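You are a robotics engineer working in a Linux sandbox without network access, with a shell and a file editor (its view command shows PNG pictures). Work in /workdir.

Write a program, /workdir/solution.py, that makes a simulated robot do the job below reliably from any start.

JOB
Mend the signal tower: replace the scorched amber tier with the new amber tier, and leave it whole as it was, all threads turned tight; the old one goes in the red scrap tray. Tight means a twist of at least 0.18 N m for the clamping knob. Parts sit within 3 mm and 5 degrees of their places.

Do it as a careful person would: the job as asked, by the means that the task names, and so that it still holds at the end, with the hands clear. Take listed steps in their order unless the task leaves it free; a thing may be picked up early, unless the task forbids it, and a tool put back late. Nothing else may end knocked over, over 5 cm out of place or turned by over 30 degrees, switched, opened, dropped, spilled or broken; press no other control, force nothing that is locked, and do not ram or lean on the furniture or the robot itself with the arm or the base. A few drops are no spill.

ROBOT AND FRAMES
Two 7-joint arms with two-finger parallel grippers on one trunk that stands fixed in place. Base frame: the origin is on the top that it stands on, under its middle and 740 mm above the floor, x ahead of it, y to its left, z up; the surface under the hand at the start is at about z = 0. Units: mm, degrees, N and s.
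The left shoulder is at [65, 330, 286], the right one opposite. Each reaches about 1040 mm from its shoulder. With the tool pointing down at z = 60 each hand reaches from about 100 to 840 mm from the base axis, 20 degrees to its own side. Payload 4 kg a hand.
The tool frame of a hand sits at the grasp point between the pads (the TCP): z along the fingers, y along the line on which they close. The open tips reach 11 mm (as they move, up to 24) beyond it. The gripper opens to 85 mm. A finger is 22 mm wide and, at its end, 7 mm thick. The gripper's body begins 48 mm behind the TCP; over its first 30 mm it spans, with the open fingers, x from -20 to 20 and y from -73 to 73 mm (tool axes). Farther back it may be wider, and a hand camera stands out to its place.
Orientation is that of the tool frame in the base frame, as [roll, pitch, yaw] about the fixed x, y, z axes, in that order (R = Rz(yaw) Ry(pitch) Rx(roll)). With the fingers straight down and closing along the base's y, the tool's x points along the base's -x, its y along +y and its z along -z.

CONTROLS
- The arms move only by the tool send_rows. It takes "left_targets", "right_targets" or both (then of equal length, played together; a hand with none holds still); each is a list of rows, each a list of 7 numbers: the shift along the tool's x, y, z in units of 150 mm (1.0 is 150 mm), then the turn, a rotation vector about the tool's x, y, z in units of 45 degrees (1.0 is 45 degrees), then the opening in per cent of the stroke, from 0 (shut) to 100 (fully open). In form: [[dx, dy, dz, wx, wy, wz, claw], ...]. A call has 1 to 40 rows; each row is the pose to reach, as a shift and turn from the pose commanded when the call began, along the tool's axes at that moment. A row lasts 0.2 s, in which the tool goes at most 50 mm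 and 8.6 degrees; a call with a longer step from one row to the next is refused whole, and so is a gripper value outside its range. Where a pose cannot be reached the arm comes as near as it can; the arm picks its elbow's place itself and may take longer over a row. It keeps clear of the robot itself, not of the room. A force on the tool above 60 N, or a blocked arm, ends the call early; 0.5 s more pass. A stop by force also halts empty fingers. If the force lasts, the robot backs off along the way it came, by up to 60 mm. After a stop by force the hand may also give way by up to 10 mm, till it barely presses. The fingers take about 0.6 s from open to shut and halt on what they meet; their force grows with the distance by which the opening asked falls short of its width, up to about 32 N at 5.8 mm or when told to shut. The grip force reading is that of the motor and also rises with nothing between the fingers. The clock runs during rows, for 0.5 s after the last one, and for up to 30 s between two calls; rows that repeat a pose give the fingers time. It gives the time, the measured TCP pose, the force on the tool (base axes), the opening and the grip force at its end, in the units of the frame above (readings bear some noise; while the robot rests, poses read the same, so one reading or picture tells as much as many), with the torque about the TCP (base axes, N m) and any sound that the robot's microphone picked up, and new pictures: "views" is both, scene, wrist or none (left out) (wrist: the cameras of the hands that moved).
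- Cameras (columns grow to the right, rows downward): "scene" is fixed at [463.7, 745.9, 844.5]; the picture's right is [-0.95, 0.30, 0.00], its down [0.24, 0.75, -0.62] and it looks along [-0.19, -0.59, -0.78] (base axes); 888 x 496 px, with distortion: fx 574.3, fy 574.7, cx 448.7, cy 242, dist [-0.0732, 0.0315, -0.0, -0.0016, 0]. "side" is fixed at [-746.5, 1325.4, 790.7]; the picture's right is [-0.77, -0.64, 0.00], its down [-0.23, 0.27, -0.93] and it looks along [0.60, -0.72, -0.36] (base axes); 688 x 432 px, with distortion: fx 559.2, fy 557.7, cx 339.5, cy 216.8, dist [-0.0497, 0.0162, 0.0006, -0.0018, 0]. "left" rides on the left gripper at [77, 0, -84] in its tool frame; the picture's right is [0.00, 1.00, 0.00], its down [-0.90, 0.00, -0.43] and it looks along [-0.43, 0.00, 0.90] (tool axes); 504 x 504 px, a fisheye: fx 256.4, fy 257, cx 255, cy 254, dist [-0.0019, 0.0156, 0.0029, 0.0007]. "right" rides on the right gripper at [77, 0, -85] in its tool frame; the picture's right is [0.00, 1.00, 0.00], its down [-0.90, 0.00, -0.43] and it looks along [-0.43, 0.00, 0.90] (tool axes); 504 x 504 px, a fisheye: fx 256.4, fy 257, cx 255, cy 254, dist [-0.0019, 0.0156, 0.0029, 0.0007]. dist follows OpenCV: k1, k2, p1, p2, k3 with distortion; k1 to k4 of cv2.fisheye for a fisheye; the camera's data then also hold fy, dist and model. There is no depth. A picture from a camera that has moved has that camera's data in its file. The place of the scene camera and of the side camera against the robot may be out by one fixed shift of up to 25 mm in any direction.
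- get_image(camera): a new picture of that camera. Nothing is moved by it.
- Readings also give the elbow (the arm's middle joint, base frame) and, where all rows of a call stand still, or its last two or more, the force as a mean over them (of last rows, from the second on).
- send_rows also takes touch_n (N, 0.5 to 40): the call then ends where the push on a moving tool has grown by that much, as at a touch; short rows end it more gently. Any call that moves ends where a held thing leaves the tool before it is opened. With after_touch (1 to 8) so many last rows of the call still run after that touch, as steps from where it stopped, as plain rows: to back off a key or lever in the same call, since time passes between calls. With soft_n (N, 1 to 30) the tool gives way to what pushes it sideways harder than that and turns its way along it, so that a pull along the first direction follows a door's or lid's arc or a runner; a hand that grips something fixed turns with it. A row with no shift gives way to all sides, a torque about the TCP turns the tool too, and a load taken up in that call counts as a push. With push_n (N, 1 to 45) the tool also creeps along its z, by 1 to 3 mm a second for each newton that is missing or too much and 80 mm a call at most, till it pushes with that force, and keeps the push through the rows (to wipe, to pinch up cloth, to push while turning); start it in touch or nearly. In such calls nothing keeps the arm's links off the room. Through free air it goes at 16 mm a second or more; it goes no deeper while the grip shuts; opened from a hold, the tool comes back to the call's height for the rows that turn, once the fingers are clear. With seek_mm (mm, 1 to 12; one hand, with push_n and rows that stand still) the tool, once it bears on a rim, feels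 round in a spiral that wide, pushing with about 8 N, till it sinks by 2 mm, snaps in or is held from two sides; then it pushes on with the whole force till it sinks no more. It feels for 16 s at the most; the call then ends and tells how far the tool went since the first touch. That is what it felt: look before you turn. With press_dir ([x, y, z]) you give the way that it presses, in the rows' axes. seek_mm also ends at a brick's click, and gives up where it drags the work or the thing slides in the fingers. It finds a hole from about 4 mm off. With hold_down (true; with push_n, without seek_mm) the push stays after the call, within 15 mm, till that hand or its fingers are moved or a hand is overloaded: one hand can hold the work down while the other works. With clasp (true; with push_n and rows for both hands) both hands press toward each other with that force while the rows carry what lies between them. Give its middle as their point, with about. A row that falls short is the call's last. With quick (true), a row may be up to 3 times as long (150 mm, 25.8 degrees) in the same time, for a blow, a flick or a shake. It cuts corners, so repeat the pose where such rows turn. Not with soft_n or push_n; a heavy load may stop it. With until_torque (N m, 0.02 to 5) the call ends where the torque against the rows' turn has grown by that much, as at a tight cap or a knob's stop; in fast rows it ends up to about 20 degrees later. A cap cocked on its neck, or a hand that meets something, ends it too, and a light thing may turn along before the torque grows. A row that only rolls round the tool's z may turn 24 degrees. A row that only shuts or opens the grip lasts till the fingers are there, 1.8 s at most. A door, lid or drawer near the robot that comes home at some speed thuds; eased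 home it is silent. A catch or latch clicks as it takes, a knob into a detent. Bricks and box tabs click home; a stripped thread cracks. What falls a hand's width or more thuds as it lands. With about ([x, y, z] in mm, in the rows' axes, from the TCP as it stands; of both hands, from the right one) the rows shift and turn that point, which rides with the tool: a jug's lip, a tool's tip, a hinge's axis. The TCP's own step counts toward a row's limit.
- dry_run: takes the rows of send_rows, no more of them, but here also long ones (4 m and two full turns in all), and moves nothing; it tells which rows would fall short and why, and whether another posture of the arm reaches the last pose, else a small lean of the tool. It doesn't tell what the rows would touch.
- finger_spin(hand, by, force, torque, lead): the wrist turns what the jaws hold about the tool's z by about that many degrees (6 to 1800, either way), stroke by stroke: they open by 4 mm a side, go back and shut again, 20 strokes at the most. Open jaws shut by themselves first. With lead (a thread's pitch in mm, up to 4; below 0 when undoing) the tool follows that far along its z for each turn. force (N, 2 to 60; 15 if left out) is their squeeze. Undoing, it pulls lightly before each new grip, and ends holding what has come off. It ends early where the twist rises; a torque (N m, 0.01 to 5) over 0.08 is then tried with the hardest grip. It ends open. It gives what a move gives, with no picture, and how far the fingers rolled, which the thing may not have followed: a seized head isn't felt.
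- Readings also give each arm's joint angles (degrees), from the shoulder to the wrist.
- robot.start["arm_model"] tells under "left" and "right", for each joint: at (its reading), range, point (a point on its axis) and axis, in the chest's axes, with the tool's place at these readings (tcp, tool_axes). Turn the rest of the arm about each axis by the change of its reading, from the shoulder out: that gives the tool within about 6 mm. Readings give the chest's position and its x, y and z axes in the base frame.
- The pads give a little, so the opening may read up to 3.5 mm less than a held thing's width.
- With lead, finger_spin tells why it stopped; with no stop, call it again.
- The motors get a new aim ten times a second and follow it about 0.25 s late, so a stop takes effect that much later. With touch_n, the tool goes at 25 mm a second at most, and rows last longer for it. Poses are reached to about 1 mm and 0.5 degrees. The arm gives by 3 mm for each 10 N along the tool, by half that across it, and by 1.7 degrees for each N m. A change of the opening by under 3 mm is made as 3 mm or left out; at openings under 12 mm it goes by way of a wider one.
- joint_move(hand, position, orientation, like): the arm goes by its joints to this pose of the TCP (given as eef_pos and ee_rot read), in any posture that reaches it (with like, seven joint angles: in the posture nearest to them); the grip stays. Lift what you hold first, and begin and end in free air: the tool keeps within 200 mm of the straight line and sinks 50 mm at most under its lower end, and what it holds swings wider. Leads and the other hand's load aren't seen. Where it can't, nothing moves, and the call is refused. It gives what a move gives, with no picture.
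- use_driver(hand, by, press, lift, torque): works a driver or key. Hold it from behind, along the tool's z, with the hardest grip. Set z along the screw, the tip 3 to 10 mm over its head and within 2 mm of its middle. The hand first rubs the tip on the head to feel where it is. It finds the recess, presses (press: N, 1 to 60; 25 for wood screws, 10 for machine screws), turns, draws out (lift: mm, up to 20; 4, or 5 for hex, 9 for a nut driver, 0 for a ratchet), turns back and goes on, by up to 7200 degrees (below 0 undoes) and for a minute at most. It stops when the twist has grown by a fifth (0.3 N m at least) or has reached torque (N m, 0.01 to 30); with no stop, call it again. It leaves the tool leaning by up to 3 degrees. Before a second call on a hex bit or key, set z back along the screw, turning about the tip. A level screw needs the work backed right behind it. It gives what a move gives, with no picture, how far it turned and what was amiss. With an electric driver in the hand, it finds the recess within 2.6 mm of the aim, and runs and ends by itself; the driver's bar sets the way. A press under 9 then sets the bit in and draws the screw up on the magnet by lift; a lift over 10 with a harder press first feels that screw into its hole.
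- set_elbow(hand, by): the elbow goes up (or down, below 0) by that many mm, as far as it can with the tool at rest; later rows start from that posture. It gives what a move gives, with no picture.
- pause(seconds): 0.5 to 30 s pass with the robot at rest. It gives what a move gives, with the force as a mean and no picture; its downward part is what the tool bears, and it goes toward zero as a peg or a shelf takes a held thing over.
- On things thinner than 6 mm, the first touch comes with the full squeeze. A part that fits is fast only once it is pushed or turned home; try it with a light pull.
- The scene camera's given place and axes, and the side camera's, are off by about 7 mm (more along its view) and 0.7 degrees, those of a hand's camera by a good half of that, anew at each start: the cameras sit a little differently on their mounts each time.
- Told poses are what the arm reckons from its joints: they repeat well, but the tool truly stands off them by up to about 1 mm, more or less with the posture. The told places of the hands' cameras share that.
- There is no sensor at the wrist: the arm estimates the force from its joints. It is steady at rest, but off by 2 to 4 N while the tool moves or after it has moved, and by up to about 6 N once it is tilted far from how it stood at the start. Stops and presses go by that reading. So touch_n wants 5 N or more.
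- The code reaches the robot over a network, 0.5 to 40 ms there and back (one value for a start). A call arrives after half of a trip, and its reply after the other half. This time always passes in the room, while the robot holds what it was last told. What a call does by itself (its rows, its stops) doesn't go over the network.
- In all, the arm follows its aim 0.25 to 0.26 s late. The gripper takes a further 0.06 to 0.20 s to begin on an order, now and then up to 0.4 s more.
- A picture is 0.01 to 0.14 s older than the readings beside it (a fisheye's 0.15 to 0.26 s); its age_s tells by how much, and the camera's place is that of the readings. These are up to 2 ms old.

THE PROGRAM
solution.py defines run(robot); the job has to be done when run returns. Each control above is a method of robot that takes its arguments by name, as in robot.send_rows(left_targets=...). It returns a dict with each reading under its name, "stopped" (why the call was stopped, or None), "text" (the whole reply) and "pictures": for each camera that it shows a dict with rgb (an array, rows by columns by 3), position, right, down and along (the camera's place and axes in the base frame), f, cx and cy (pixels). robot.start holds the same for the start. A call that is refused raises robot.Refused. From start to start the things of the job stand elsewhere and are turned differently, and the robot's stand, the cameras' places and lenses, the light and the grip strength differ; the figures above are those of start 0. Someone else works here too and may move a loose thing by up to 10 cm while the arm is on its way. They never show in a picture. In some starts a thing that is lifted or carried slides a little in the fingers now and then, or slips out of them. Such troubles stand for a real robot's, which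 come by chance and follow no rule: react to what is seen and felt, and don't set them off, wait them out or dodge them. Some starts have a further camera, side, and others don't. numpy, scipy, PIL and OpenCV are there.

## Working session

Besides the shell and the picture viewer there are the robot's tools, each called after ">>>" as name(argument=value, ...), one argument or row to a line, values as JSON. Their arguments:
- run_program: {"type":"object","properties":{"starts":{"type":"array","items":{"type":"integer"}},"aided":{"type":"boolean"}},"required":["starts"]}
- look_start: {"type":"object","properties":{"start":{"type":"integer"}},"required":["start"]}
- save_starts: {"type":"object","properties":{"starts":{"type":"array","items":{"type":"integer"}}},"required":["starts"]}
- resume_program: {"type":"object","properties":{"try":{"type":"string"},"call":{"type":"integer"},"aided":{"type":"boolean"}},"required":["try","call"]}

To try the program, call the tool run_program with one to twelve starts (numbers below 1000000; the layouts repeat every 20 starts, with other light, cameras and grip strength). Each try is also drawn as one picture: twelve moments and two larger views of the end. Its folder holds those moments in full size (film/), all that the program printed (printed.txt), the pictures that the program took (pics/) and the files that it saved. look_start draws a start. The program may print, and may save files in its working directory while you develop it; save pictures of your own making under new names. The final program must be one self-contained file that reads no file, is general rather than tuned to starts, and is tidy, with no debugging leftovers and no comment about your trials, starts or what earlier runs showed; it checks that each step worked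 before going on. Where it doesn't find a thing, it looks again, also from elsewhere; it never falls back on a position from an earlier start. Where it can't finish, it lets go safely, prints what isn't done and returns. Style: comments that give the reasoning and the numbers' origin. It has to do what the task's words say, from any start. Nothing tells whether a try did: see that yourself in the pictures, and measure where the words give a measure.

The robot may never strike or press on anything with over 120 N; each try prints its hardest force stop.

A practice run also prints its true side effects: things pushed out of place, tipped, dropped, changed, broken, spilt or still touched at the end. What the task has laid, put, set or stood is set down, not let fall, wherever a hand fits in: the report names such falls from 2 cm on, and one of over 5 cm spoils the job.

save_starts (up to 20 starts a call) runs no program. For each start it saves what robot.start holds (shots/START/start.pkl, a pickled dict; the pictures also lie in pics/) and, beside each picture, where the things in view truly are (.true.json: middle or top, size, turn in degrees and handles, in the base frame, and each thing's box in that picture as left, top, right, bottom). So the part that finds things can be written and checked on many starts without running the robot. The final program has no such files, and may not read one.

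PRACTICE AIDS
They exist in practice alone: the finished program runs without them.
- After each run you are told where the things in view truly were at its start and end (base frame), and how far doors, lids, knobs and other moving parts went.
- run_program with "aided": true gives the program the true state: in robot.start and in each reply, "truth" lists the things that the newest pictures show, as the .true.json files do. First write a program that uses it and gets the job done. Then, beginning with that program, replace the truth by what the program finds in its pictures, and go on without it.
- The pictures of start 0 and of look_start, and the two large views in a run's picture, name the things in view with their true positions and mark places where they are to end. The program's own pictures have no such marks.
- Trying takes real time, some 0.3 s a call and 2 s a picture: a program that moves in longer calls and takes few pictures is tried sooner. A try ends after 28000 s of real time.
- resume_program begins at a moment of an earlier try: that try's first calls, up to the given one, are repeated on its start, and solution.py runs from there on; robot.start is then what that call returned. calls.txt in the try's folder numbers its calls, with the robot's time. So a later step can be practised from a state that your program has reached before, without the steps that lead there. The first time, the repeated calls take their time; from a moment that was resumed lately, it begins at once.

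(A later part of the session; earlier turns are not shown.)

>>> run_program(
  starts=[60000,60001,60002,60003,60004,60005,60006,60007,60008,60009,60010,60011],
  aided=true,
)

```text
start 60000: the program ran to its end; ended at 569 s after 303 calls; force stops 0; side effects: none; picture: runs/037_start60000/film.png
truly, at the start (base frame, mm): green tier middle [365.0, 230.0, 54.0], turned -90.0 degrees; amber tier middle [216.0, 42.0, 18.0], turned 136.0 degrees; red tier middle [365.0, 230.0, 126.0], turned -90.0 degrees; buzzer middle [365.0, 230.0, 152.0], turned -90.0 degrees; clamping knob middle [365.0, 230.0, 172.0], turned -90.0 degrees; scorched amber tier middle [365.0, 230.0, 90.0], turned -90.0 degrees; red scrap tray top [365.0, 420.0, 4.0], turned -90.0 degrees; tower leaflet middle [588.0, 188.0, 133.0], turned -80.0 degrees; scrap tray middle [365.0, 420.0, 15.0], turned -90.0 degrees; red tape gun middle [304.0, 754.0, 29.0], turned 10.0 degrees
truly, at the end (base frame, mm): green tier middle [365.0, 231.0, 54.0], turned -90.0 degrees; amber tier middle [341.0, 49.0, 28.0], turned 24.0 degrees; red tier middle [382.0, -11.0, 18.0], turned -91.0 degrees; buzzer middle [320.0, 92.0, 8.0], turned -70.0 degrees; clamping knob middle [431.0, 93.0, 13.0], turned 21.0 degrees; scorched amber tier middle [366.0, 420.0, 22.0], turned -59.0 degrees; red scrap tray top [365.0, 420.0, 4.0], turned -90.0 degrees; tower leaflet middle [588.0, 188.0, 133.0], turned -80.0 degrees; scrap tray middle [365.0, 420.0, 15.0], turned -90.0 degrees
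er: the arm fell short
on the way up: the arm fell short
new amber tier: the arm fell short
on the way up: the arm fell short
new amber tier: the arm fell short
on the way up: the arm fell short
new amber tier: the arm fell short
on the way up: the arm fell short
new amber tier: the arm fell short
new amber tier: the arm fell short
on the way up: the arm fell short
Stopped: the new amber tier did not get to its place. Not done: put the new amber tier on; put the red tier back; put the buzzer back; screw the knob 
while withdrawing: something is under it
while withdrawing: something is under it

start 60001: the program ran to its end; ended at 1059 s after 514 calls; force stops 0; side effects: none; picture: runs/037_start60001/film.png
truly, at the start (base frame, mm): green tier middle [365.0, 230.0, 54.0], turned -90.0 degrees; amber tier middle [258.0, 122.0, 18.0], turned 45.0 degrees; red tier middle [365.0, 230.0, 126.0], turned -90.0 degrees; buzzer middle [365.0, 230.0, 152.0], turned -90.0 degrees; clamping knob middle [365.0, 230.0, 172.0], turned -90.0 degrees; scorched amber tier middle [365.0, 230.0, 90.0], turned -90.0 degrees; red scrap tray top [365.0, 420.0, 4.0], turned -90.0 degrees; scrap tray middle [365.0, 420.0, 15.0], turned -90.0 degrees; tower leaflet middle [613.0, 257.0, 133.0], turned -82.0 degrees
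truly, at the end (base frame, mm): green tier middle [365.0, 230.0, 54.0], turned -90.0 degrees; amber tier middle [365.0, 231.0, 90.0], turned 95.0 degrees; red tier middle [366.0, 230.0, 126.0], turned -90.0 degrees; buzzer middle [366.0, 230.0, 152.0], turned -90.0 degrees; clamping knob middle [403.0, 106.0, 13.0], turned 170.0 degrees; scorched amber tier middle [365.0, 421.0, 22.0], turned -60.0 degrees; red scrap tray top [365.0, 420.0, 4.0], turned -90.0 degrees; tower leaflet middle [613.0, 257.0, 133.0], turned -82.0 degrees; red plug middle [308.0, -155.0, 6.0], turned 180.0 degrees; blue plug middle [232.0, -115.0, 6.0], turned 180.0 degrees
INJECT drop clamping knob [415.8  94.4  70.1]
clamping knob: it is not between the fingers
Stopped: the clamping knob did not get to its place. Not done: screw the knob tight.

start 60002: the program ran to its end; ended at 741 s after 268 calls; force stops 0; side effects: none; picture: runs/037_start60002/film.png
truly, at the start (base frame, mm): green tier middle [365.0, 180.0, 54.0], turned -90.0 degrees; amber tier middle [253.0, 61.0, 18.0], turned 160.0 degrees; red tier middle [365.0, 180.0, 126.0], turned -90.0 degrees; buzzer middle [365.0, 180.0, 152.0], turned -90.0 degrees; clamping knob middle [365.0, 180.0, 172.0], turned -90.0 degrees; scorched amber tier middle [365.0, 180.0, 90.0], turned -90.0 degrees; red scrap tray top [365.0, 370.0, 4.0], turned -90.0 degrees
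truly, at the end (base frame, mm): green tier middle [366.0, 180.0, 54.0], turned -90.0 degrees; amber tier middle [365.0, 180.0, 90.0], turned 160.0 degrees; red tier middle [366.0, 180.0, 126.0], turned 60.0 degrees; buzzer middle [365.0, 179.0, 152.0], turned -90.0 degrees; clamping knob middle [365.0, 180.0, 172.0], turned 157.0 degrees; scorched amber tier middle [364.0, 370.0, 22.0], turned -60.0 degrees; red scrap tray top [365.0, 370.0, 4.0], turned -90.0 degrees; tower leaflet middle [617.0, 283.0, 133.0], turned -101.0 degrees; scrap tray middle [365.0, 370.0, 15.0], turned -90.0 degrees
INJECT drop red tier [495.7   4.9 110.8]
red tier: it is not between the fingers
The knob resists with 0.44 N m.
The tower is mended, and the scorched tier is in the tray.

start 60003: the program ran to its end; ended at 860 s after 438 calls; force stops 0; side effects: none; picture: runs/037_start60003/film.png
truly, at the start (base frame, mm): green tier middle [365.0, 280.0, 54.0], turned -90.0 degrees; amber tier middle [410.0, 139.0, 18.0], turned -81.0 degrees; red tier middle [365.0, 280.0, 126.0], turned -90.0 degrees; buzzer middle [365.0, 280.0, 152.0], turned -90.0 degrees; clamping knob middle [365.0, 280.0, 172.0], turned -90.0 degrees; scorched amber tier middle [365.0, 280.0, 90.0], turned -90.0 degrees; red scrap tray top [365.0, 470.0, 4.0], turned -90.0 degrees
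truly, at the end (base frame, mm): green tier middle [365.0, 280.0, 54.0], turned -90.0 degrees; amber tier middle [365.0, 279.0, 90.0], turned -81.0 degrees; red tier middle [365.0, 279.0, 126.0], turned -90.0 degrees; buzzer middle [365.0, 280.0, 152.0], turned -80.0 degrees; clamping knob middle [400.0, 134.0, 13.0], turned -125.0 degrees; scorched amber tier middle [365.0, 469.0, 22.0], turned -60.0 degrees; red scrap tray top [365.0, 470.0, 4.0], turned -90.0 degrees; tower leaflet middle [667.0, 308.0, 133.0], turned -92.0 degrees; red plug middle [308.0, -105.0, 6.0], turned 179.0 degrees; blue plug middle [232.0, -65.0, 6.0], turned 179.0 degrees
INJECT drop clamping knob [415.3 145.6 119.2]
clamping knob: it is not between the fingers
clamping knob: it is no longer where it was
clamping knob: it is no longer where it was
clamping knob: it is no longer where it was
clamping knob: it is no longer where it was
clamping knob: it is no longer where it was
Stopped: the clamping knob did not get to its place. Not done: screw the knob tight.

start 60004: the program ran to its end; ended at 842 s after 332 calls; force stops 0; side effects: none; picture: runs/037_start60004/film.png
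truly, at the start (base frame, mm): green tier middle [365.0, 180.0, 54.0], turned -90.0 degrees; amber tier middle [296.0, 18.0, 18.0], turned -119.0 degrees; red tier middle [365.0, 180.0, 126.0], turned -90.0 degrees; buzzer middle [365.0, 180.0, 152.0], turned -90.0 degrees; clamping knob middle [365.0, 180.0, 172.0], turned -90.0 degrees; scorched amber tier middle [365.0, 180.0, 90.0], turned -90.0 degrees; red scrap tray top [365.0, 370.0, 4.0], turned -90.0 degrees; tower leaflet middle [571.0, 283.0, 133.0], turned -90.0 degrees; scrap tray middle [365.0, 370.0, 15.0], turned -90.0 degrees
truly, at the end (base frame, mm): green tier middle [365.0, 180.0, 54.0], turned -90.0 degrees; amber tier middle [365.0, 180.0, 90.0], turned -126.0 degrees; red tier middle [365.0, 180.0, 126.0], turned -89.0 degrees; buzzer middle [365.0, 180.0, 152.0], turned -90.0 degrees; clamping knob middle [365.0, 180.0, 172.0], turned -28.0 degrees; scorched amber tier middle [366.0, 371.0, 22.0], turned -139.0 degrees; red scrap tray top [365.0, 370.0, 4.0], turned -90.0 degrees; tower leaflet middle [571.0, 283.0, 133.0], turned -90.0 degrees; scrap tray middle [365.0, 370.0, 15.0], turned -90.0 degrees
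INJECT drop scorched amber tier [378.6 -44.4  90.1]
scorched amber tier: it is not between the fingers
scorched amber tier: the arm fell short
The knob resists with 0.37 N m.
The tower is mended, and the scorched tier is in the tray.

start 60005: the program ran to its end; ended at 725 s after 270 calls; force stops 0; side effects: none; picture: runs/037_start60005/film.png
truly, at the start (base frame, mm): green tier middle [365.0, 180.0, 54.0], turned -90.0 degrees; amber tier middle [248.0, 31.0, 18.0], turned -2.0 degrees; red tier middle [365.0, 180.0, 126.0], turned -90.0 degrees; buzzer middle [365.0, 180.0, 152.0], turned -90.0 degrees; clamping knob middle [365.0, 180.0, 172.0], turned -90.0 degrees; scorched amber tier middle [365.0, 180.0, 90.0], turned -90.0 degrees; red scrap tray top [365.0, 370.0, 4.0], turned -90.0 degrees; tower leaflet middle [611.0, 142.0, 133.0], turned -91.0 degrees; scrap tray middle [365.0, 370.0, 15.0], turned -90.0 degrees
truly, at the end (base frame, mm): green tier middle [365.0, 180.0, 54.0], turned -90.0 degrees; amber tier middle [364.0, 180.0, 90.0], turned -13.0 degrees; red tier middle [365.0, 180.0, 126.0], turned -90.0 degrees; buzzer middle [365.0, 180.0, 152.0], turned -61.0 degrees; clamping knob middle [365.0, 180.0, 172.0], turned -19.0 degrees; scorched amber tier middle [364.0, 370.0, 22.0], turned -60.0 degrees; red scrap tray top [365.0, 370.0, 4.0], turned -90.0 degrees; tower leaflet middle [611.0, 142.0, 133.0], turned -91.0 degrees; scrap tray middle [365.0, 370.0, 15.0], turned -90.0 degrees
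INJECT drop buzzer [340.1  -9.2 199.5]
buzzer: it is not between the fingers
The knob resists with 0.43 N m.
The tower is mended, and the scorched tier is in the tray.

start 60006: the program ran to its end; ended at 743 s after 295 calls; force stops 0; side effects: none; picture: runs/037_start60006/film.png
truly, at the start (base frame, mm): green tier middle [365.0, 180.0, 54.0], turned -90.0 degrees; amber tier middle [447.0, 211.0, 18.0], turned -139.0 degrees; red tier middle [365.0, 180.0, 126.0], turned -90.0 degrees; buzzer middle [365.0, 180.0, 152.0], turned -90.0 degrees; clamping knob middle [365.0, 180.0, 172.0], turned -90.0 degrees; scorched amber tier middle [365.0, 180.0, 90.0], turned -90.0 degrees; red scrap tray top [365.0, 370.0, 4.0], turned -90.0 degrees; scrap tray middle [365.0, 370.0, 15.0], turned -90.0 degrees
truly, at the end (base frame, mm): green tier middle [365.0, 180.0, 54.0], turned -90.0 degrees; amber tier middle [366.0, 180.0, 90.0], turned 42.0 degrees; red tier middle [364.0, 180.0, 126.0], turned -90.0 degrees; buzzer middle [365.0, 180.0, 152.0], turned -89.0 degrees; clamping knob middle [365.0, 180.0, 172.0], turned -24.0 degrees; scorched amber tier middle [365.0, 370.0, 22.0], turned -60.0 degrees; red scrap tray top [365.0, 370.0, 4.0], turned -90.0 degrees; tower leaflet middle [623.0, 192.0, 133.0], turned -86.0 degrees; scrap tray middle [365.0, 370.0, 15.0], turned -90.0 degrees
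new amber tier: the arm fell short
on the way up: it found no way there; nothing moved
The knob resists with 0.56 N m.
The tower is mended, and the scorched tier is in the tray.

start 60007: the program ran to its end; ended at 814 s after 329 calls; force stops 0; side effects: none; picture: runs/037_start60007/film.png
truly, at the start (base frame, mm): green tier middle [365.0, 180.0, 54.0], turned -90.0 degrees; amber tier middle [328.0, 88.0, 18.0], turned -167.0 degrees; red tier middle [365.0, 180.0, 126.0], turned -90.0 degrees; buzzer middle [365.0, 180.0, 152.0], turned -90.0 degrees; clamping knob middle [365.0, 180.0, 172.0], turned -90.0 degrees; scorched amber tier middle [365.0, 180.0, 90.0], turned -90.0 degrees; red scrap tray top [365.0, 370.0, 4.0], turned -90.0 degrees; scrap tray middle [365.0, 370.0, 15.0], turned -90.0 degrees; blue plug middle [232.0, -165.0, 6.0], turned 179.0 degrees; red plug middle [308.0, -205.0, 6.0], turned 179.0 degrees; tower leaflet middle [653.0, 232.0, 133.0], turned -98.0 degrees
truly, at the end (base frame, mm): green tier middle [365.0, 180.0, 54.0], turned -90.0 degrees; amber tier middle [365.0, 180.0, 90.0], turned -146.0 degrees; red tier middle [365.0, 181.0, 126.0], turned -90.0 degrees; buzzer middle [365.0, 181.0, 152.0], turned -91.0 degrees; clamping knob middle [365.0, 180.0, 172.0], turned 56.0 degrees; scorched amber tier middle [366.0, 369.0, 22.0], turned -59.0 degrees; red scrap tray top [365.0, 370.0, 4.0], turned -90.0 degrees; scrap tray middle [365.0, 370.0, 15.0], turned -90.0 degrees; tower leaflet middle [653.0, 232.0, 133.0], turned -98.0 degrees
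INJECT drop clamping knob [344.4  71.1 225.1]
clamping knob: it is not between the fingers
The knob resists with 0.29 N m.
The tower is mended, and the scorched tier is in the tray.

start 60008: the program ran to its end; ended at 778 s after 302 calls; force stops 0; side effects: none; picture: runs/037_start60008/film.png
truly, at the start (base frame, mm): green tier middle [365.0, 280.0, 54.0], turned -90.0 degrees; amber tier middle [386.0, 124.0, 18.0], turned 69.0 degrees; red tier middle [365.0, 280.0, 126.0], turned -90.0 degrees; buzzer middle [365.0, 280.0, 152.0], turned -90.0 degrees; clamping knob middle [365.0, 280.0, 172.0], turned -90.0 degrees; scorched amber tier middle [365.0, 280.0, 90.0], turned -90.0 degrees; red scrap tray top [365.0, 470.0, 4.0], turned -90.0 degrees; scrap tray middle [365.0, 470.0, 15.0], turned -90.0 degrees
truly, at the end (base frame, mm): green tier middle [365.0, 280.0, 54.0], turned -90.0 degrees; amber tier middle [365.0, 280.0, 90.0], turned 70.0 degrees; red tier middle [365.0, 281.0, 126.0], turned 168.0 degrees; buzzer middle [365.0, 280.0, 152.0], turned -98.0 degrees; clamping knob middle [365.0, 280.0, 172.0], turned -33.0 degrees; scorched amber tier middle [365.0, 470.0, 22.0], turned -60.0 degrees; red scrap tray top [365.0, 470.0, 4.0], turned -90.0 degrees; tower leaflet middle [603.0, 192.0, 133.0], turned -102.0 degrees; scrap tray middle [365.0, 470.0, 15.0], turned -90.0 degrees
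INJECT drop red tier [275.1 220.4 129.7]
red tier: it is not between the fingers
The knob resists with 0.50 N m.
The tower is mended, and the scorched tier is in the tray.

start 60009: the program ran to its end; ended at 574 s after 882 calls; force stops 0; side effects: none; picture: runs/037_start60009/film.png
truly, at the start (base frame, mm): green tier middle [365.0, 180.0, 54.0], turned -90.0 degrees; amber tier middle [365.0, -19.0, 18.0], turned -144.0 degrees; red tier middle [365.0, 180.0, 126.0], turned -90.0 degrees; buzzer middle [365.0, 180.0, 152.0], turned -90.0 degrees; clamping knob middle [365.0, 180.0, 172.0], turned -90.0 degrees; scorched amber tier middle [365.0, 180.0, 90.0], turned -90.0 degrees; red scrap tray top [365.0, 370.0, 4.0], turned -90.0 degrees; scrap tray middle [365.0, 370.0, 15.0], turned -90.0 degrees
truly, at the end (base frame, mm): green tier middle [364.0, 180.0, 54.0], turned -90.0 degrees; amber tier middle [364.0, 181.0, 90.0], turned -144.0 degrees; red tier middle [365.0, 181.0, 126.0], turned -90.0 degrees; buzzer middle [400.0, 55.0, 28.0], turned 0.0 degrees; clamping knob middle [285.0, 60.0, 13.0], turned 20.0 degrees; scorched amber tier middle [364.0, 370.0, 22.0], turned -59.0 degrees; red scrap tray top [365.0, 370.0, 4.0], turned -90.0 degrees; tower leaflet middle [602.0, 189.0, 133.0], turned -90.0 degrees; scrap tray middle [365.0, 370.0, 15.0], turned -90.0 degrees
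INJECT drop buzzer [365.6 149.9 224.9]
buzzer: it is not between the fingers
buzzer: no grip is in reach
buzzer: no grip is in reach
buzzer: no grip is in reach
buzzer: no grip is in reach
buzzer: no grip is in reach
buzzer: no grip is in reach
buzzer: no grip is in reach
buzzer: no grip is in reach
buzzer: no grip is in reach
Stopped: the buzzer did not get to its place. Not done: put the buzzer back; screw the knob tight.

start 60010: the program ran to its end; ended at 766 s after 289 calls; force stops 0; side effects: none; picture: runs/037_start60010/film.png
truly, at the start (base frame, mm): green tier middle [365.0, 180.0, 54.0], turned -90.0 degrees; amber tier middle [210.0, 34.0, 18.0], turned -38.0 degrees; red tier middle [365.0, 180.0, 126.0], turned -90.0 degrees; buzzer middle [365.0, 180.0, 152.0], turned -90.0 degrees; clamping knob middle [365.0, 180.0, 172.0], turned -90.0 degrees; scorched amber tier middle [365.0, 180.0, 90.0], turned -90.0 degrees; red scrap tray top [365.0, 370.0, 4.0], turned -90.0 degrees; tower leaflet middle [549.0, 58.0, 133.0], turned -89.0 degrees; scrap tray middle [365.0, 370.0, 15.0], turned -90.0 degrees; red tape gun middle [304.0, 704.0, 29.0], turned 10.0 degrees; red plug middle [308.0, -205.0, 6.0], turned 179.0 degrees
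truly, at the end (base frame, mm): green tier middle [365.0, 180.0, 54.0], turned -90.0 degrees; amber tier middle [365.0, 179.0, 90.0], turned -41.0 degrees; red tier middle [366.0, 181.0, 126.0], turned -91.0 degrees; buzzer middle [365.0, 180.0, 152.0], turned -98.0 degrees; clamping knob middle [367.0, 157.0, 173.0], turned 20.0 degrees; scorched amber tier middle [365.0, 371.0, 22.0], turned -114.0 degrees; red scrap tray top [365.0, 370.0, 4.0], turned -90.0 degrees; tower leaflet middle [549.0, 58.0, 133.0], turned -89.0 degrees; red plug middle [308.0, -205.0, 6.0], turned 179.0 degrees; black plug middle [346.0, -275.0, 6.0], turned 179.0 degrees; blue plug middle [232.0, -165.0, 6.0], turned 179.0 degrees
INJECT drop clamping knob [365.6 157.2 225.3]
clamping knob: it is not between the fingers
Stopped: the clamping knob was not found standing anywhere. Not done: screw the knob tight.

start 60011: the program ran to its end; ended at 769 s after 269 calls; force stops 0; side effects: none; picture: runs/037_start60011/film.png
truly, at the start (base frame, mm): green tier middle [365.0, 180.0, 54.0], turned -90.0 degrees; amber tier middle [404.0, 18.0, 18.0], turned 50.0 degrees; red tier middle [365.0, 180.0, 126.0], turned -90.0 degrees; buzzer middle [365.0, 180.0, 152.0], turned -90.0 degrees; clamping knob middle [365.0, 180.0, 172.0], turned -90.0 degrees; scorched amber tier middle [365.0, 180.0, 90.0], turned -90.0 degrees; red scrap tray top [365.0, 370.0, 4.0], turned -90.0 degrees; scrap tray middle [365.0, 370.0, 15.0], turned -90.0 degrees
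truly, at the end (base frame, mm): green tier middle [366.0, 180.0, 54.0], turned -90.0 degrees; amber tier middle [365.0, 180.0, 90.0], turned 64.0 degrees; red tier middle [365.0, 180.0, 126.0], turned -146.0 degrees; buzzer middle [366.0, 180.0, 152.0], turned -90.0 degrees; clamping knob middle [365.0, 180.0, 172.0], turned -20.0 degrees; scorched amber tier middle [365.0, 370.0, 22.0], turned -60.0 degrees; red scrap tray top [365.0, 370.0, 4.0], turned -90.0 degrees; tower leaflet middle [611.0, 220.0, 133.0], turned -81.0 degrees; scrap tray middle [365.0, 370.0, 15.0], turned -90.0 degrees
INJECT drop red tier [365.5 147.1 225. ]
red tier: it is not between the fingers
The knob resists with 0.60 N m.
The tower is mended, and the scorched tier is in the tray.
```

```bash
cd /workdir; for s in 60000 60001 60003 60004 60006 60009 60010; do echo "=== $s"; awk '/INJECT|fell short/{p=1} p' runs/037_start$s/log.txt | grep -v '^   \(cal\|stock\|spin\|hand\|go\)' | sed 's/np.float64//g; s/array//g' | cut -c1-170 | head -${N:-32}; done
```

```text
=== 60000
new amber tier: the arm fell short
new amber tier: the arm fell short
on the way up: the arm fell short
   plan new am [225.  55.   0.] [([225.,  55.,  25.]), -110, (-29.70015022836184)]
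new amber tier: the arm fell short
new amber tier: the arm fell short
on the way up: the arm fell short
new amber tier: the arm fell short
on the way up: the arm fell short
new amber tier: the arm fell short
on the way up: the arm fell short
new amber tier: the arm fell short
on the way up: the arm fell short
new amber tier: the arm fell short
on the way up: the arm fell short
new amber tier: the arm fell short
new amber tier: the arm fell short
on the way up: the arm fell short
Stopped: the new amber tier did not get to its place. Not done: put the new amber tier on; put the red tier back; put the buzzer back; screw the knob tight.
   plan new am [225.  55.   0.] [([225.,  55.,  25.]), -110, (-28.908309189765365)]
while withdrawing: something is under it
   plan new am [225.  55.   0.] [([225.,  55.,  25.]), -110, (-28.908309189765365)]
while withdrawing: something is under it
cpu 28.275162409
=== 60001
INJECT drop clamping knob [415.8  94.4  70.1]
   LOST clamping knob from [415.8  94.4  70.1] at [415.2, 95.6, 70.0] 0.0 [-2.1, 2.5, -0.9] ripper_width: 85.2 right_grip_force: 0.2 right_joint angles: [-2.5, 2.0, 35.0,
clamping knob: it is not between the fingers
   plan clampi [415.  95.   0.] [([415.,  95.,  27.]), -110, 0.0]
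   dropped? [286s #10] clampi 130 [416.   37.7   0. ] err [-1.  -1.3 -0.5] TILT 180 180 0 67.0
[286s #10] found clamping knob [416.   37.7   0. ] err [-1.  -1.3 -0.5] TILT 180 (180, 0)
[298s #11] found buzzer [363.8 228.7 144.2] err [-1.2 -1.3  0.2] False
[310s #12] took buzzer 56.0 [19.4, 7.6, 1.1, 115.0, 0.2, 57.4, -108.4]
   plan buzzer [455. 115.   0.] [([455. , 115. ,  22.5]), -100, (0.0)]
   plan buzzer [455.2 114.2   0. ] [([455.2, 114.2,  22.5]), -100, 0.0]
[326s #15] found buzzer [455.3 114.    0. ] err [-0.7 -2.   0. ] False
[329s #16] found red tier [365.3 228.4 106.9] err [ 0.3 -1.6 -1.1] False
[341s #17] took red tier 56.0 [20.8, 7.5, 3.0, 115.0, -0.3, 57.5, -107.6]
   plan red ti [345.  85.   0.] [([345.,  85.,  27.]), -70, (0.0)]
   plan red ti [345.2  85.5   0. ] [([345.2,  85.5,  27. ]), -70, 0.0]
[358s #20] found red tier [345.5  85.4   0. ] err [ 0.5 -1.6  0. ] False
[361s #21] found scorched amber tier [365.3 228.7  70.4] err [ 0.3 -1.3 -1.6] False
[374s #22] took scorched amber tier 56.0 [48.1, 27.1, 4.1, 103.4, 27.3, 82.0, -145.9]
   plan scorch [365. 420.   4.] [([365., 420.,  29.]), -60, (42.0)]
   plan scorch [364.7 420.6   4. ] [([364.7, 420.6,  29. ]), -60, 42]
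[392s #26] found scorched amber tier [365.1 419.9   4. ] err [ 0.1 -1.1  0. ] False
   plan new am [258.8 120.    0. ] [([258.8, 120. ,  25. ]), -140, 42]
[400s #27] found new amber tier [258.  120.2   0. ] err [ 0.  -1.8  0. ] False
   plan new am [258.  120.2   0. ] [([258. , 120.2,  25. ]), -140, 42]
[416s #29] took new amber tier 55.6 [98.0, 18.3, 18.4, 119.6, 32.4, 69.4, -138.2]
[432s #32] found new amber tier [365.3 229.4  70.4] err [ 0.3 -1.6 -1.6] False
   plan red ti [345.5  85.4   0. ] [([345.5,  85.4,  27. ]), -70, 0.0]
[436s #33] found red tier [345.5  85.8   0. ] err [ 0.5 -1.2  0. ] False
   plan red ti [345.5  85.8   0. ] [([345.5,  85.8,  27. ]), -70, 0.0]
[451s #35] took red tier 56.0 [57.4, 14.4, 21.4, 106.7, -6.0, 59.9, -143.9]
[465s #38] found red tier [365.5 229.  107.2] err [-0.5 -1.  -0.8] False
   plan buzzer [456.  114.9   0. ] [([456. , 114.9,  22.5]), -100, 0.0]
=== 60003
INJECT drop clamping knob [415.3 145.6 119.2]
   LOST clamping knob from [415.3 145.6 119.2] at [414.4, 145.3, 119.6] 0.0 [2.2, 0.0, 1.6] ripper_width: 85.2 right_grip_force: 0.0 right_joint angles: [-4.2, 1.9, 33.0,
clamping knob: it is not between the fingers
   plan clampi [415. 145.   0.] [([415., 145.,  27.]), -110, 0.0]
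   dropped? [526s #51] clampi 130 [389.1 106.    0. ] err [ 0.1 -0.  -0.5] TILT 180 180 0 213.0
[526s #51] found clamping knob [389.1 106.    0. ] err [ 0.1 -0.  -0.5] TILT 180 (180, 0)
   plan clampi [389.1 106.    0. ] [([391.9, 111. ,  30. ]), (-119.99958625151784), -35.0]
   dropped? [537s #52] clampi 18 [389.6 106.2   0. ] err [ 0.6  0.2 -0.5] TILT 180 180 0 213.0
   dropped? [543s #53] clampi 18 [389.6 106.1   0. ] err [ 0.6  0.1 -0.5] TILT 180 180 0 213.0
[552s #53] took clamping knob 31.6 [8.3, 24.6, -0.3, 102.7, -34.4, 70.6, -51.8]
[564s #53] swung clamping knob [399.5 130.5  23.7 -89.7  50.1]
   plan clampi [400. 130.   0.] [([400., 130.,  27.]), -110, 0.0]
   dropped? [571s #54] clampi 130 [400.4 151.1   0. ] err [ 0.4  4.1 -3.5] TILT 90 90 90 270.0
[571s #54] found clamping knob [400.4 151.1   0. ] err [ 0.4  4.1 -3.5] TILT 90 (90, 90)
   plan clampi [400.4 151.1   0. ] [([400.4, 145.4,  30. ]), (-270.2559683483694), -35.0]
   dropped? [586s #55] clampi 18 [400.1 151.6   0. ] err [ 0.1  4.6 -3.5] TILT 90 90 90 270.0
   dropped? [592s #56] clampi 18 [399.9 151.7   0. ] err [-0.1  4.7 -3.5] TILT 90 90 90 270.0
[602s #56] took clamping knob 31.6 [36.7, 33.8, -16.3, 88.2, 29.7, 89.6, 29.2]
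[620s #56] swung clamping knob [400.2 130.8  23.8 -90.   50. ]
   plan clampi [400. 130.   0.] [([400., 130.,  27.]), -110, 0.0]
   dropped? [627s #57] clampi 130 [400.1 139.6   0. ] err [ 0.1  0.6 -0.5] TILT 180 180 0 61.0
[627s #57] found clamping knob [400.1 139.6   0. ] err [ 0.1  0.6 -0.5] TILT 180 (180, 0)
   plan clampi [400.1 139.6   0. ] [([404.5, 143.3,  30. ]), (-140.00018885162325), -35.0]
   dropped? [636s #58] clampi 18 [400.6 139.6   0. ] err [ 0.6  0.6 -0.5] TILT 180 180 0 61.0
   dropped? [643s #59] clampi 18 [400.3 139.4   0. ] err [ 0.3  0.4 -0.5] TILT 180 180 0 61.0
[652s #59] took clamping knob 32.0 [6.7, 31.6, -2.7, 90.2, -24.4, 83.2, -41.3]
[664s #59] swung clamping knob [399.5 129.7  24.3 -89.5  50. ]
   plan clampi [400. 130.   0.] [([400., 130.,  27.]), -110, 0.0]
   dropped? [671s #60] clampi 130 [390.  149.9   0. ] err [-0.   3.9 -3.5] TILT 90 90 90 91.0
[671s #60] found clamping knob [390.  149.9   0. ] err [-0.   3.9 -3.5] TILT 90 (90, 90)
   plan clampi [390.  149.9   0. ] [([390. , 144.2,  30. ]), (-269.6860208679001), -35.0]
   dropped? [686s #61] clampi 18 [390.  150.1   0. ] err [-0.   4.1 -3.5] TILT 90 90 91 91.0
=== 60004
INJECT drop scorched amber tier [378.6 -44.4  90.1]
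   LOST scorched amber tier from [378.6 -44.4  90.1] at [378.7, -44.6, 90.2] 0.0 [-0.1, 1.3, -0.2] ipper_width: 85.3 right_grip_force: 0.1 right_joint angles: [-3.9, 2.4,
scorched amber tier: it is not between the fingers
   plan scorch [380. -45.   0.] [([380., -45.,  25.]), -90, 42]
   dropped? [388s #25] scorch 130 [353.7   3.1   0. ] err [-0.3  0.1  0. ] TILT 180 0 0 231.0
[388s #25] found scorched amber tier [353.7   3.1   0. ] err [-0.3  0.1  0. ] TILT 180 (0, 0)
   plan scorch [353.7   3.1   0. ] [([353.7,   3.1,  25. ]), -190, 42]
   dropped? [409s #26] scorch 18 [353.5   2.9   0. ] err [-0.5 -0.1  0. ] TILT 180 0 0 231.0
   dropped? [419s #27] scorch 18 [353.4   3.    0. ] err [-0.6 -0.   0. ] TILT 180 0 0 231.0
[432s #27] took scorched amber tier 56.0 [57.3, 15.0, -18.5, 125.2, 70.5, 44.8, -119.2]
   plan scorch [365. 370.   4.] [([365., 370.,  29.]), -120, (42.0)]
scorched amber tier: the arm fell short
   plan scorch [365. 370.   4.] [([365., 370.,  29.]), -110, (42.101085262364535)]
   plan scorch [365.2 370.2   4. ] [([365.2, 370.2,  29. ]), -110, 42]
[477s #34] found scorched amber tier [365.3 370.3   4. ] err [-0.7 -0.7  0. ] TILT 180 False
   plan new am [295.3  19.1   0. ] [([295.3,  19.1,  25. ]), -90, 42]
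[481s #35] found new amber tier [291.1  19.7   0. ] err [ 0.1 -0.3  0. ] False
   plan new am [291.1  19.7   0. ] [([291.1,  19.7,  25. ]), -80, 42]
[497s #37] took new amber tier 55.7 [64.9, 44.1, 4.9, 70.7, 10.1, 104.9, -160.9]
[513s #40] found new amber tier [364.8 179.   71.3] err [-0.2 -1.  -0.7] False
   plan red ti [205.2  64.1   0. ] [([205.2,  64.1,  27. ]), -90, 0.0]
[517s #41] found red tier [204.9  64.2   0. ] err [-1.1  0.2  0. ] False
   plan red ti [204.9  64.2   0. ] [([204.9,  64.2,  27. ]), -90, 0.0]
[532s #43] took red tier 56.0 [59.6, 5.5, -1.7, 117.4, 0.2, 57.1, -151.6]
[547s #46] found red tier [364.3 179.8 107. ] err [-0.7 -0.2 -1. ] False
   plan buzzer [480.7 -13.6   0. ] [([480.7, -13.6,  22.5]), -80, 0.0]
[552s #47] found buzzer [479.6 -14.4   0. ] err [-1.4  0.6  0. ] False
   plan buzzer [479.6 -14.4   0. ] [([479.6, -14.4,  22.5]), -80, 0.0]
[568s #49] took buzzer 56.0 [45.8, 35.8, 11.3, 71.9, -6.5, 73.2, -134.2]
[586s #54] found buzzer [364.4 179.7 144.8] err [-0.6 -0.3  0.8] False
   plan clampi [405.   40.8   0. ] [([405. ,  40.8,  27. ]), -110, 0.0]
[589s #55] found clamping knob [404.4  39.7   0. ] err [-0.6  0.7 -0.5] False
=== 60006
new amber tier: the arm fell short
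on the way up: it found no way there; nothing moved
[450s #35] found new amber tier [365.6 179.7  70.4] err [-0.4 -0.3 -1.6] False
   plan red ti [234.2  85.1   0. ] [([234.2,  85.1,  27. ]), -90, 0.0]
[453s #36] found red tier [233.7  85.3   0. ] err [-0.3  0.3  0. ] False
   plan red ti [233.7  85.3   0. ] [([233.7,  85.3,  27. ]), -90, 0.0]
[468s #38] took red tier 56.1 [46.7, 5.5, -8.1, 117.4, 0.7, 57.3, -145.0]
[482s #41] found red tier [364.2 179.1 106.9] err [ 0.2 -0.9 -1.1] False
   plan buzzer [415.2  44.9   0. ] [([415.2,  44.9,  22.5]), -100, 0.0]
[486s #42] found buzzer [414.4  45.7   0. ] err [-0.6 -0.3  0. ] False
   plan buzzer [414.4  45.7   0. ] [([414.4,  45.7,  22.5]), -110, 0.0]
[502s #44] took buzzer 56.1 [37.2, 24.2, -2.0, 91.4, 0.9, 64.4, -109.4]
[518s #49] found buzzer [364.2 181.1 145.6] err [-0.8  1.1  1.6] False
   plan clampi [314.2  44.3   0. ] [([314.2,  44.3,  27. ]), -80, 0.0]
[522s #50] found clamping knob [314.5  44.8   0. ] err [ 0.5 -0.2 -0.5] False
   plan clampi [314.5  44.8   0. ] [([314.5,  44.8,  27. ]), -70, 0.0]
[536s #52] took clamping knob 31.7 [52.8, 15.4, 5.8, 104.7, -1.8, 60.3, -156.6]
The knob resists with 0.56 N m.
[740s #56] found clamping knob [365.1 180.6 161. ] err [0.1 0.6 1.5] False
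The tower is mended, and the scorched tier is in the tray.
cpu 28.493419596000003
=== 60009
INJECT drop buzzer [365.6 149.9 224.9]
   LOST buzzer from [365.6 149.9 224.9] at [365.6, 150.2, 224.8] 0.0 [2.2, 1.6, 0.8] ripper_width: 85.2 right_grip_force: 0.1 right_joint angles: [-4.8, 2.5, 33.0, 78.2, 
buzzer: it is not between the fingers
   plan buzzer [430.4  53.2   0. ] [([430.4,  53.2,  22.5]), -100, 0.0]
   dropped? [491s #44] buzzer 130 [365.4  86.6   0. ] err [-0.6  0.6  0. ] TILT 180 180 0 -20.0
[491s #44] found buzzer [365.4  86.6   0. ] err [-0.6  0.6  0. ] TILT 180 (180, 0)
   plan buzzer [365.4  86.6   0. ] [([366.3,  81. ,  25.5]), (-260.27396664854166), -35.0]
   dropped? [502s #45] buzzer 18 [365.5  86.6   0. ] err [-0.5  0.6  0. ] TILT 180 180 0 -20.0
   dropped? [507s #46] buzzer 18 [365.2  87.1   0. ] err [-0.8  1.1  0. ] TILT 180 180 0 -20.0
[514s #46] took buzzer 56.0 [50.4, 38.0, -2.1, 78.2, 17.1, 95.3, 24.6]
[531s #46] swung buzzer [399.9  39.4  35.5 -90.1  50.1]
   plan buzzer [400.  40.   0.] [([400. ,  40. ,  22.5]), -110, 0.0]
   dropped? [538s #47] buzzer 130 None err None TILT 90 true [400.  55.  20.] 0 0 90.0
   dropped? [542s #48] buzzer 450 [27.  29.4  0. ] err [-373.   -25.6  -20. ] TILT 90 0 0 90.0
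[542s #48] found buzzer [27.  29.4  0. ] err [-373.   -25.6  -20. ] TILT 90 (0, 0)
buzzer: no grip is in reach
buzzer: no grip is in reach
buzzer: no grip is in reach
buzzer: no grip is in reach
buzzer: no grip is in reach
buzzer: no grip is in reach
buzzer: no grip is in reach
buzzer: no grip is in reach
buzzer: no grip is in reach
Stopped: the buzzer did not get to its place. Not done: put the buzzer back; screw the knob tight.
cpu 38.465626495
=== 60010
INJECT drop clamping knob [365.6 157.2 225.3]
   LOST clamping knob from [365.6 157.2 225.3] at [365.6, 157.1, 225.3] 0.0 [-1.2, 0.4, 1.3] gripper_width: 85.0 right_grip_force: 0.0 right_joint angles: [-6.1, 1.9, 30.
clamping knob: it is not between the fingers
   plan clampi [324.9  39.6   0. ] [([324.9,  39.6,  27. ]), -70, 0.0]
   dropped? [521s #50] clampi 130 None err None true [367.  157.  160.5] 0 0 110.0
   dropped? [527s #51] clampi 450 None err None true [367.  157.  160.5] 0 0 110.0
   dropped? [563s #52] clampi 450 None err None true [367.  157.  160.5] 0 0 110.0
   dropped? [599s #53] clampi 450 None err None true [367.  157.  160.5] 0 0 110.0
   dropped? [631s #54] clampi 450 None err None true [367.  157.  160.5] 0 0 110.0
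   dropped? [664s #55] clampi 450 None err None true [367.  157.  160.5] 0 0 110.0
   dropped? [699s #56] clampi 450 None err None true [367.  157.  160.5] 0 0 110.0
   dropped? [733s #57] clampi 450 None err None true [367.  157.  160.5] 0 0 110.0
   dropped? [766s #58] clampi 450 None err None true [367.  157.  160.5] 0 0 110.0
Stopped: the clamping knob was not found standing anywhere. Not done: screw the knob tight.
cpu 492.372806492
```

```bash
cd /workdir; ls -la; wc -l sol_v3.py sol4.py; cmp sol.py sol_v3.py && echo same
```

```text
total 468
drwxr-xr-x   7 agent agent  4096 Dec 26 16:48 .
drwxr-xr-x  22 root  root   4096 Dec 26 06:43 ..
-rw-r--r--   1 agent agent   121 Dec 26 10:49 a.py
-rw-r--r--   1 agent agent  4272 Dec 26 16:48 dev.py
-rw-r--r--   1 agent agent   812 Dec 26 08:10 ds.py
-rw-r--r--   1 agent agent  1292 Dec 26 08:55 dv.py
-rw-r--r--   1 agent agent  7490 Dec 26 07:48 e1.py
-rw-r--r--   1 agent agent  2904 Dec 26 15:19 ex.py
-rw-r--r--   1 agent agent  1291 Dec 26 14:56 har.py
-rw-r--r--   1 agent agent  2920 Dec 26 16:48 inj.py
-rw-r--r--   1 agent agent   211 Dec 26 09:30 keys.py
-rw-r--r--   1 agent agent  2536 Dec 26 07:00 lib0.py
-rw-r--r--   1 agent agent  1088 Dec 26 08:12 m1.py
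-rw-r--r--   1 agent agent  1908 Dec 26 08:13 m2.py
-rw-r--r--   1 agent agent  1328 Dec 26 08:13 m3.py
-rw-r--r--   1 agent agent  2073 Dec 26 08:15 m4.py
-rw-r--r--   1 agent agent  1242 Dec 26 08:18 m5.py
-rw-r--r--   1 agent agent  1374 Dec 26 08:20 m6.py
-rw-r--r--   1 agent agent  1729 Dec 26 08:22 m7.py
-rw-r--r--   1 agent agent   686 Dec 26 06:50 mont.py
-rw-r--r--   1 agent agent  3136 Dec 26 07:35 mot1.py
drwxr-xr-x   2 agent agent  4096 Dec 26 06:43 pics
drwxr-xr-x 149 agent agent  4096 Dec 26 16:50 runs
drwxr-xr-x  34 agent agent  4096 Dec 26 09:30 shots
-rw-r--r--   1 agent agent 51470 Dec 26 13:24 sol.py
-rw-r--r--   1 agent agent 58889 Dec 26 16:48 sol4.py
-rw-r--r--   1 agent agent 45478 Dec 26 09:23 sol_v1.py
-rw-r--r--   1 agent agent 50377 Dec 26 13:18 sol_v2.py
-rw-r--r--   1 agent agent 51470 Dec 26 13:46 sol_v3.py
-rw-r--r--   1 agent agent 66081 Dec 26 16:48 solution.py
drwxr-xr-x   3 agent agent  4096 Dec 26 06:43 start0
-rw-r--r--   1 agent agent  1471 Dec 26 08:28 t1.py
-rw-r--r--   1 agent agent  1922 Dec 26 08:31 t2.py
drwxr-xr-x   2 agent agent  4096 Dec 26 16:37 v
-rw-r--r--   1 agent agent  7242 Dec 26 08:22 vis1.py
  1074 sol_v3.py
  1185 sol4.py
  2259 total
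same
```

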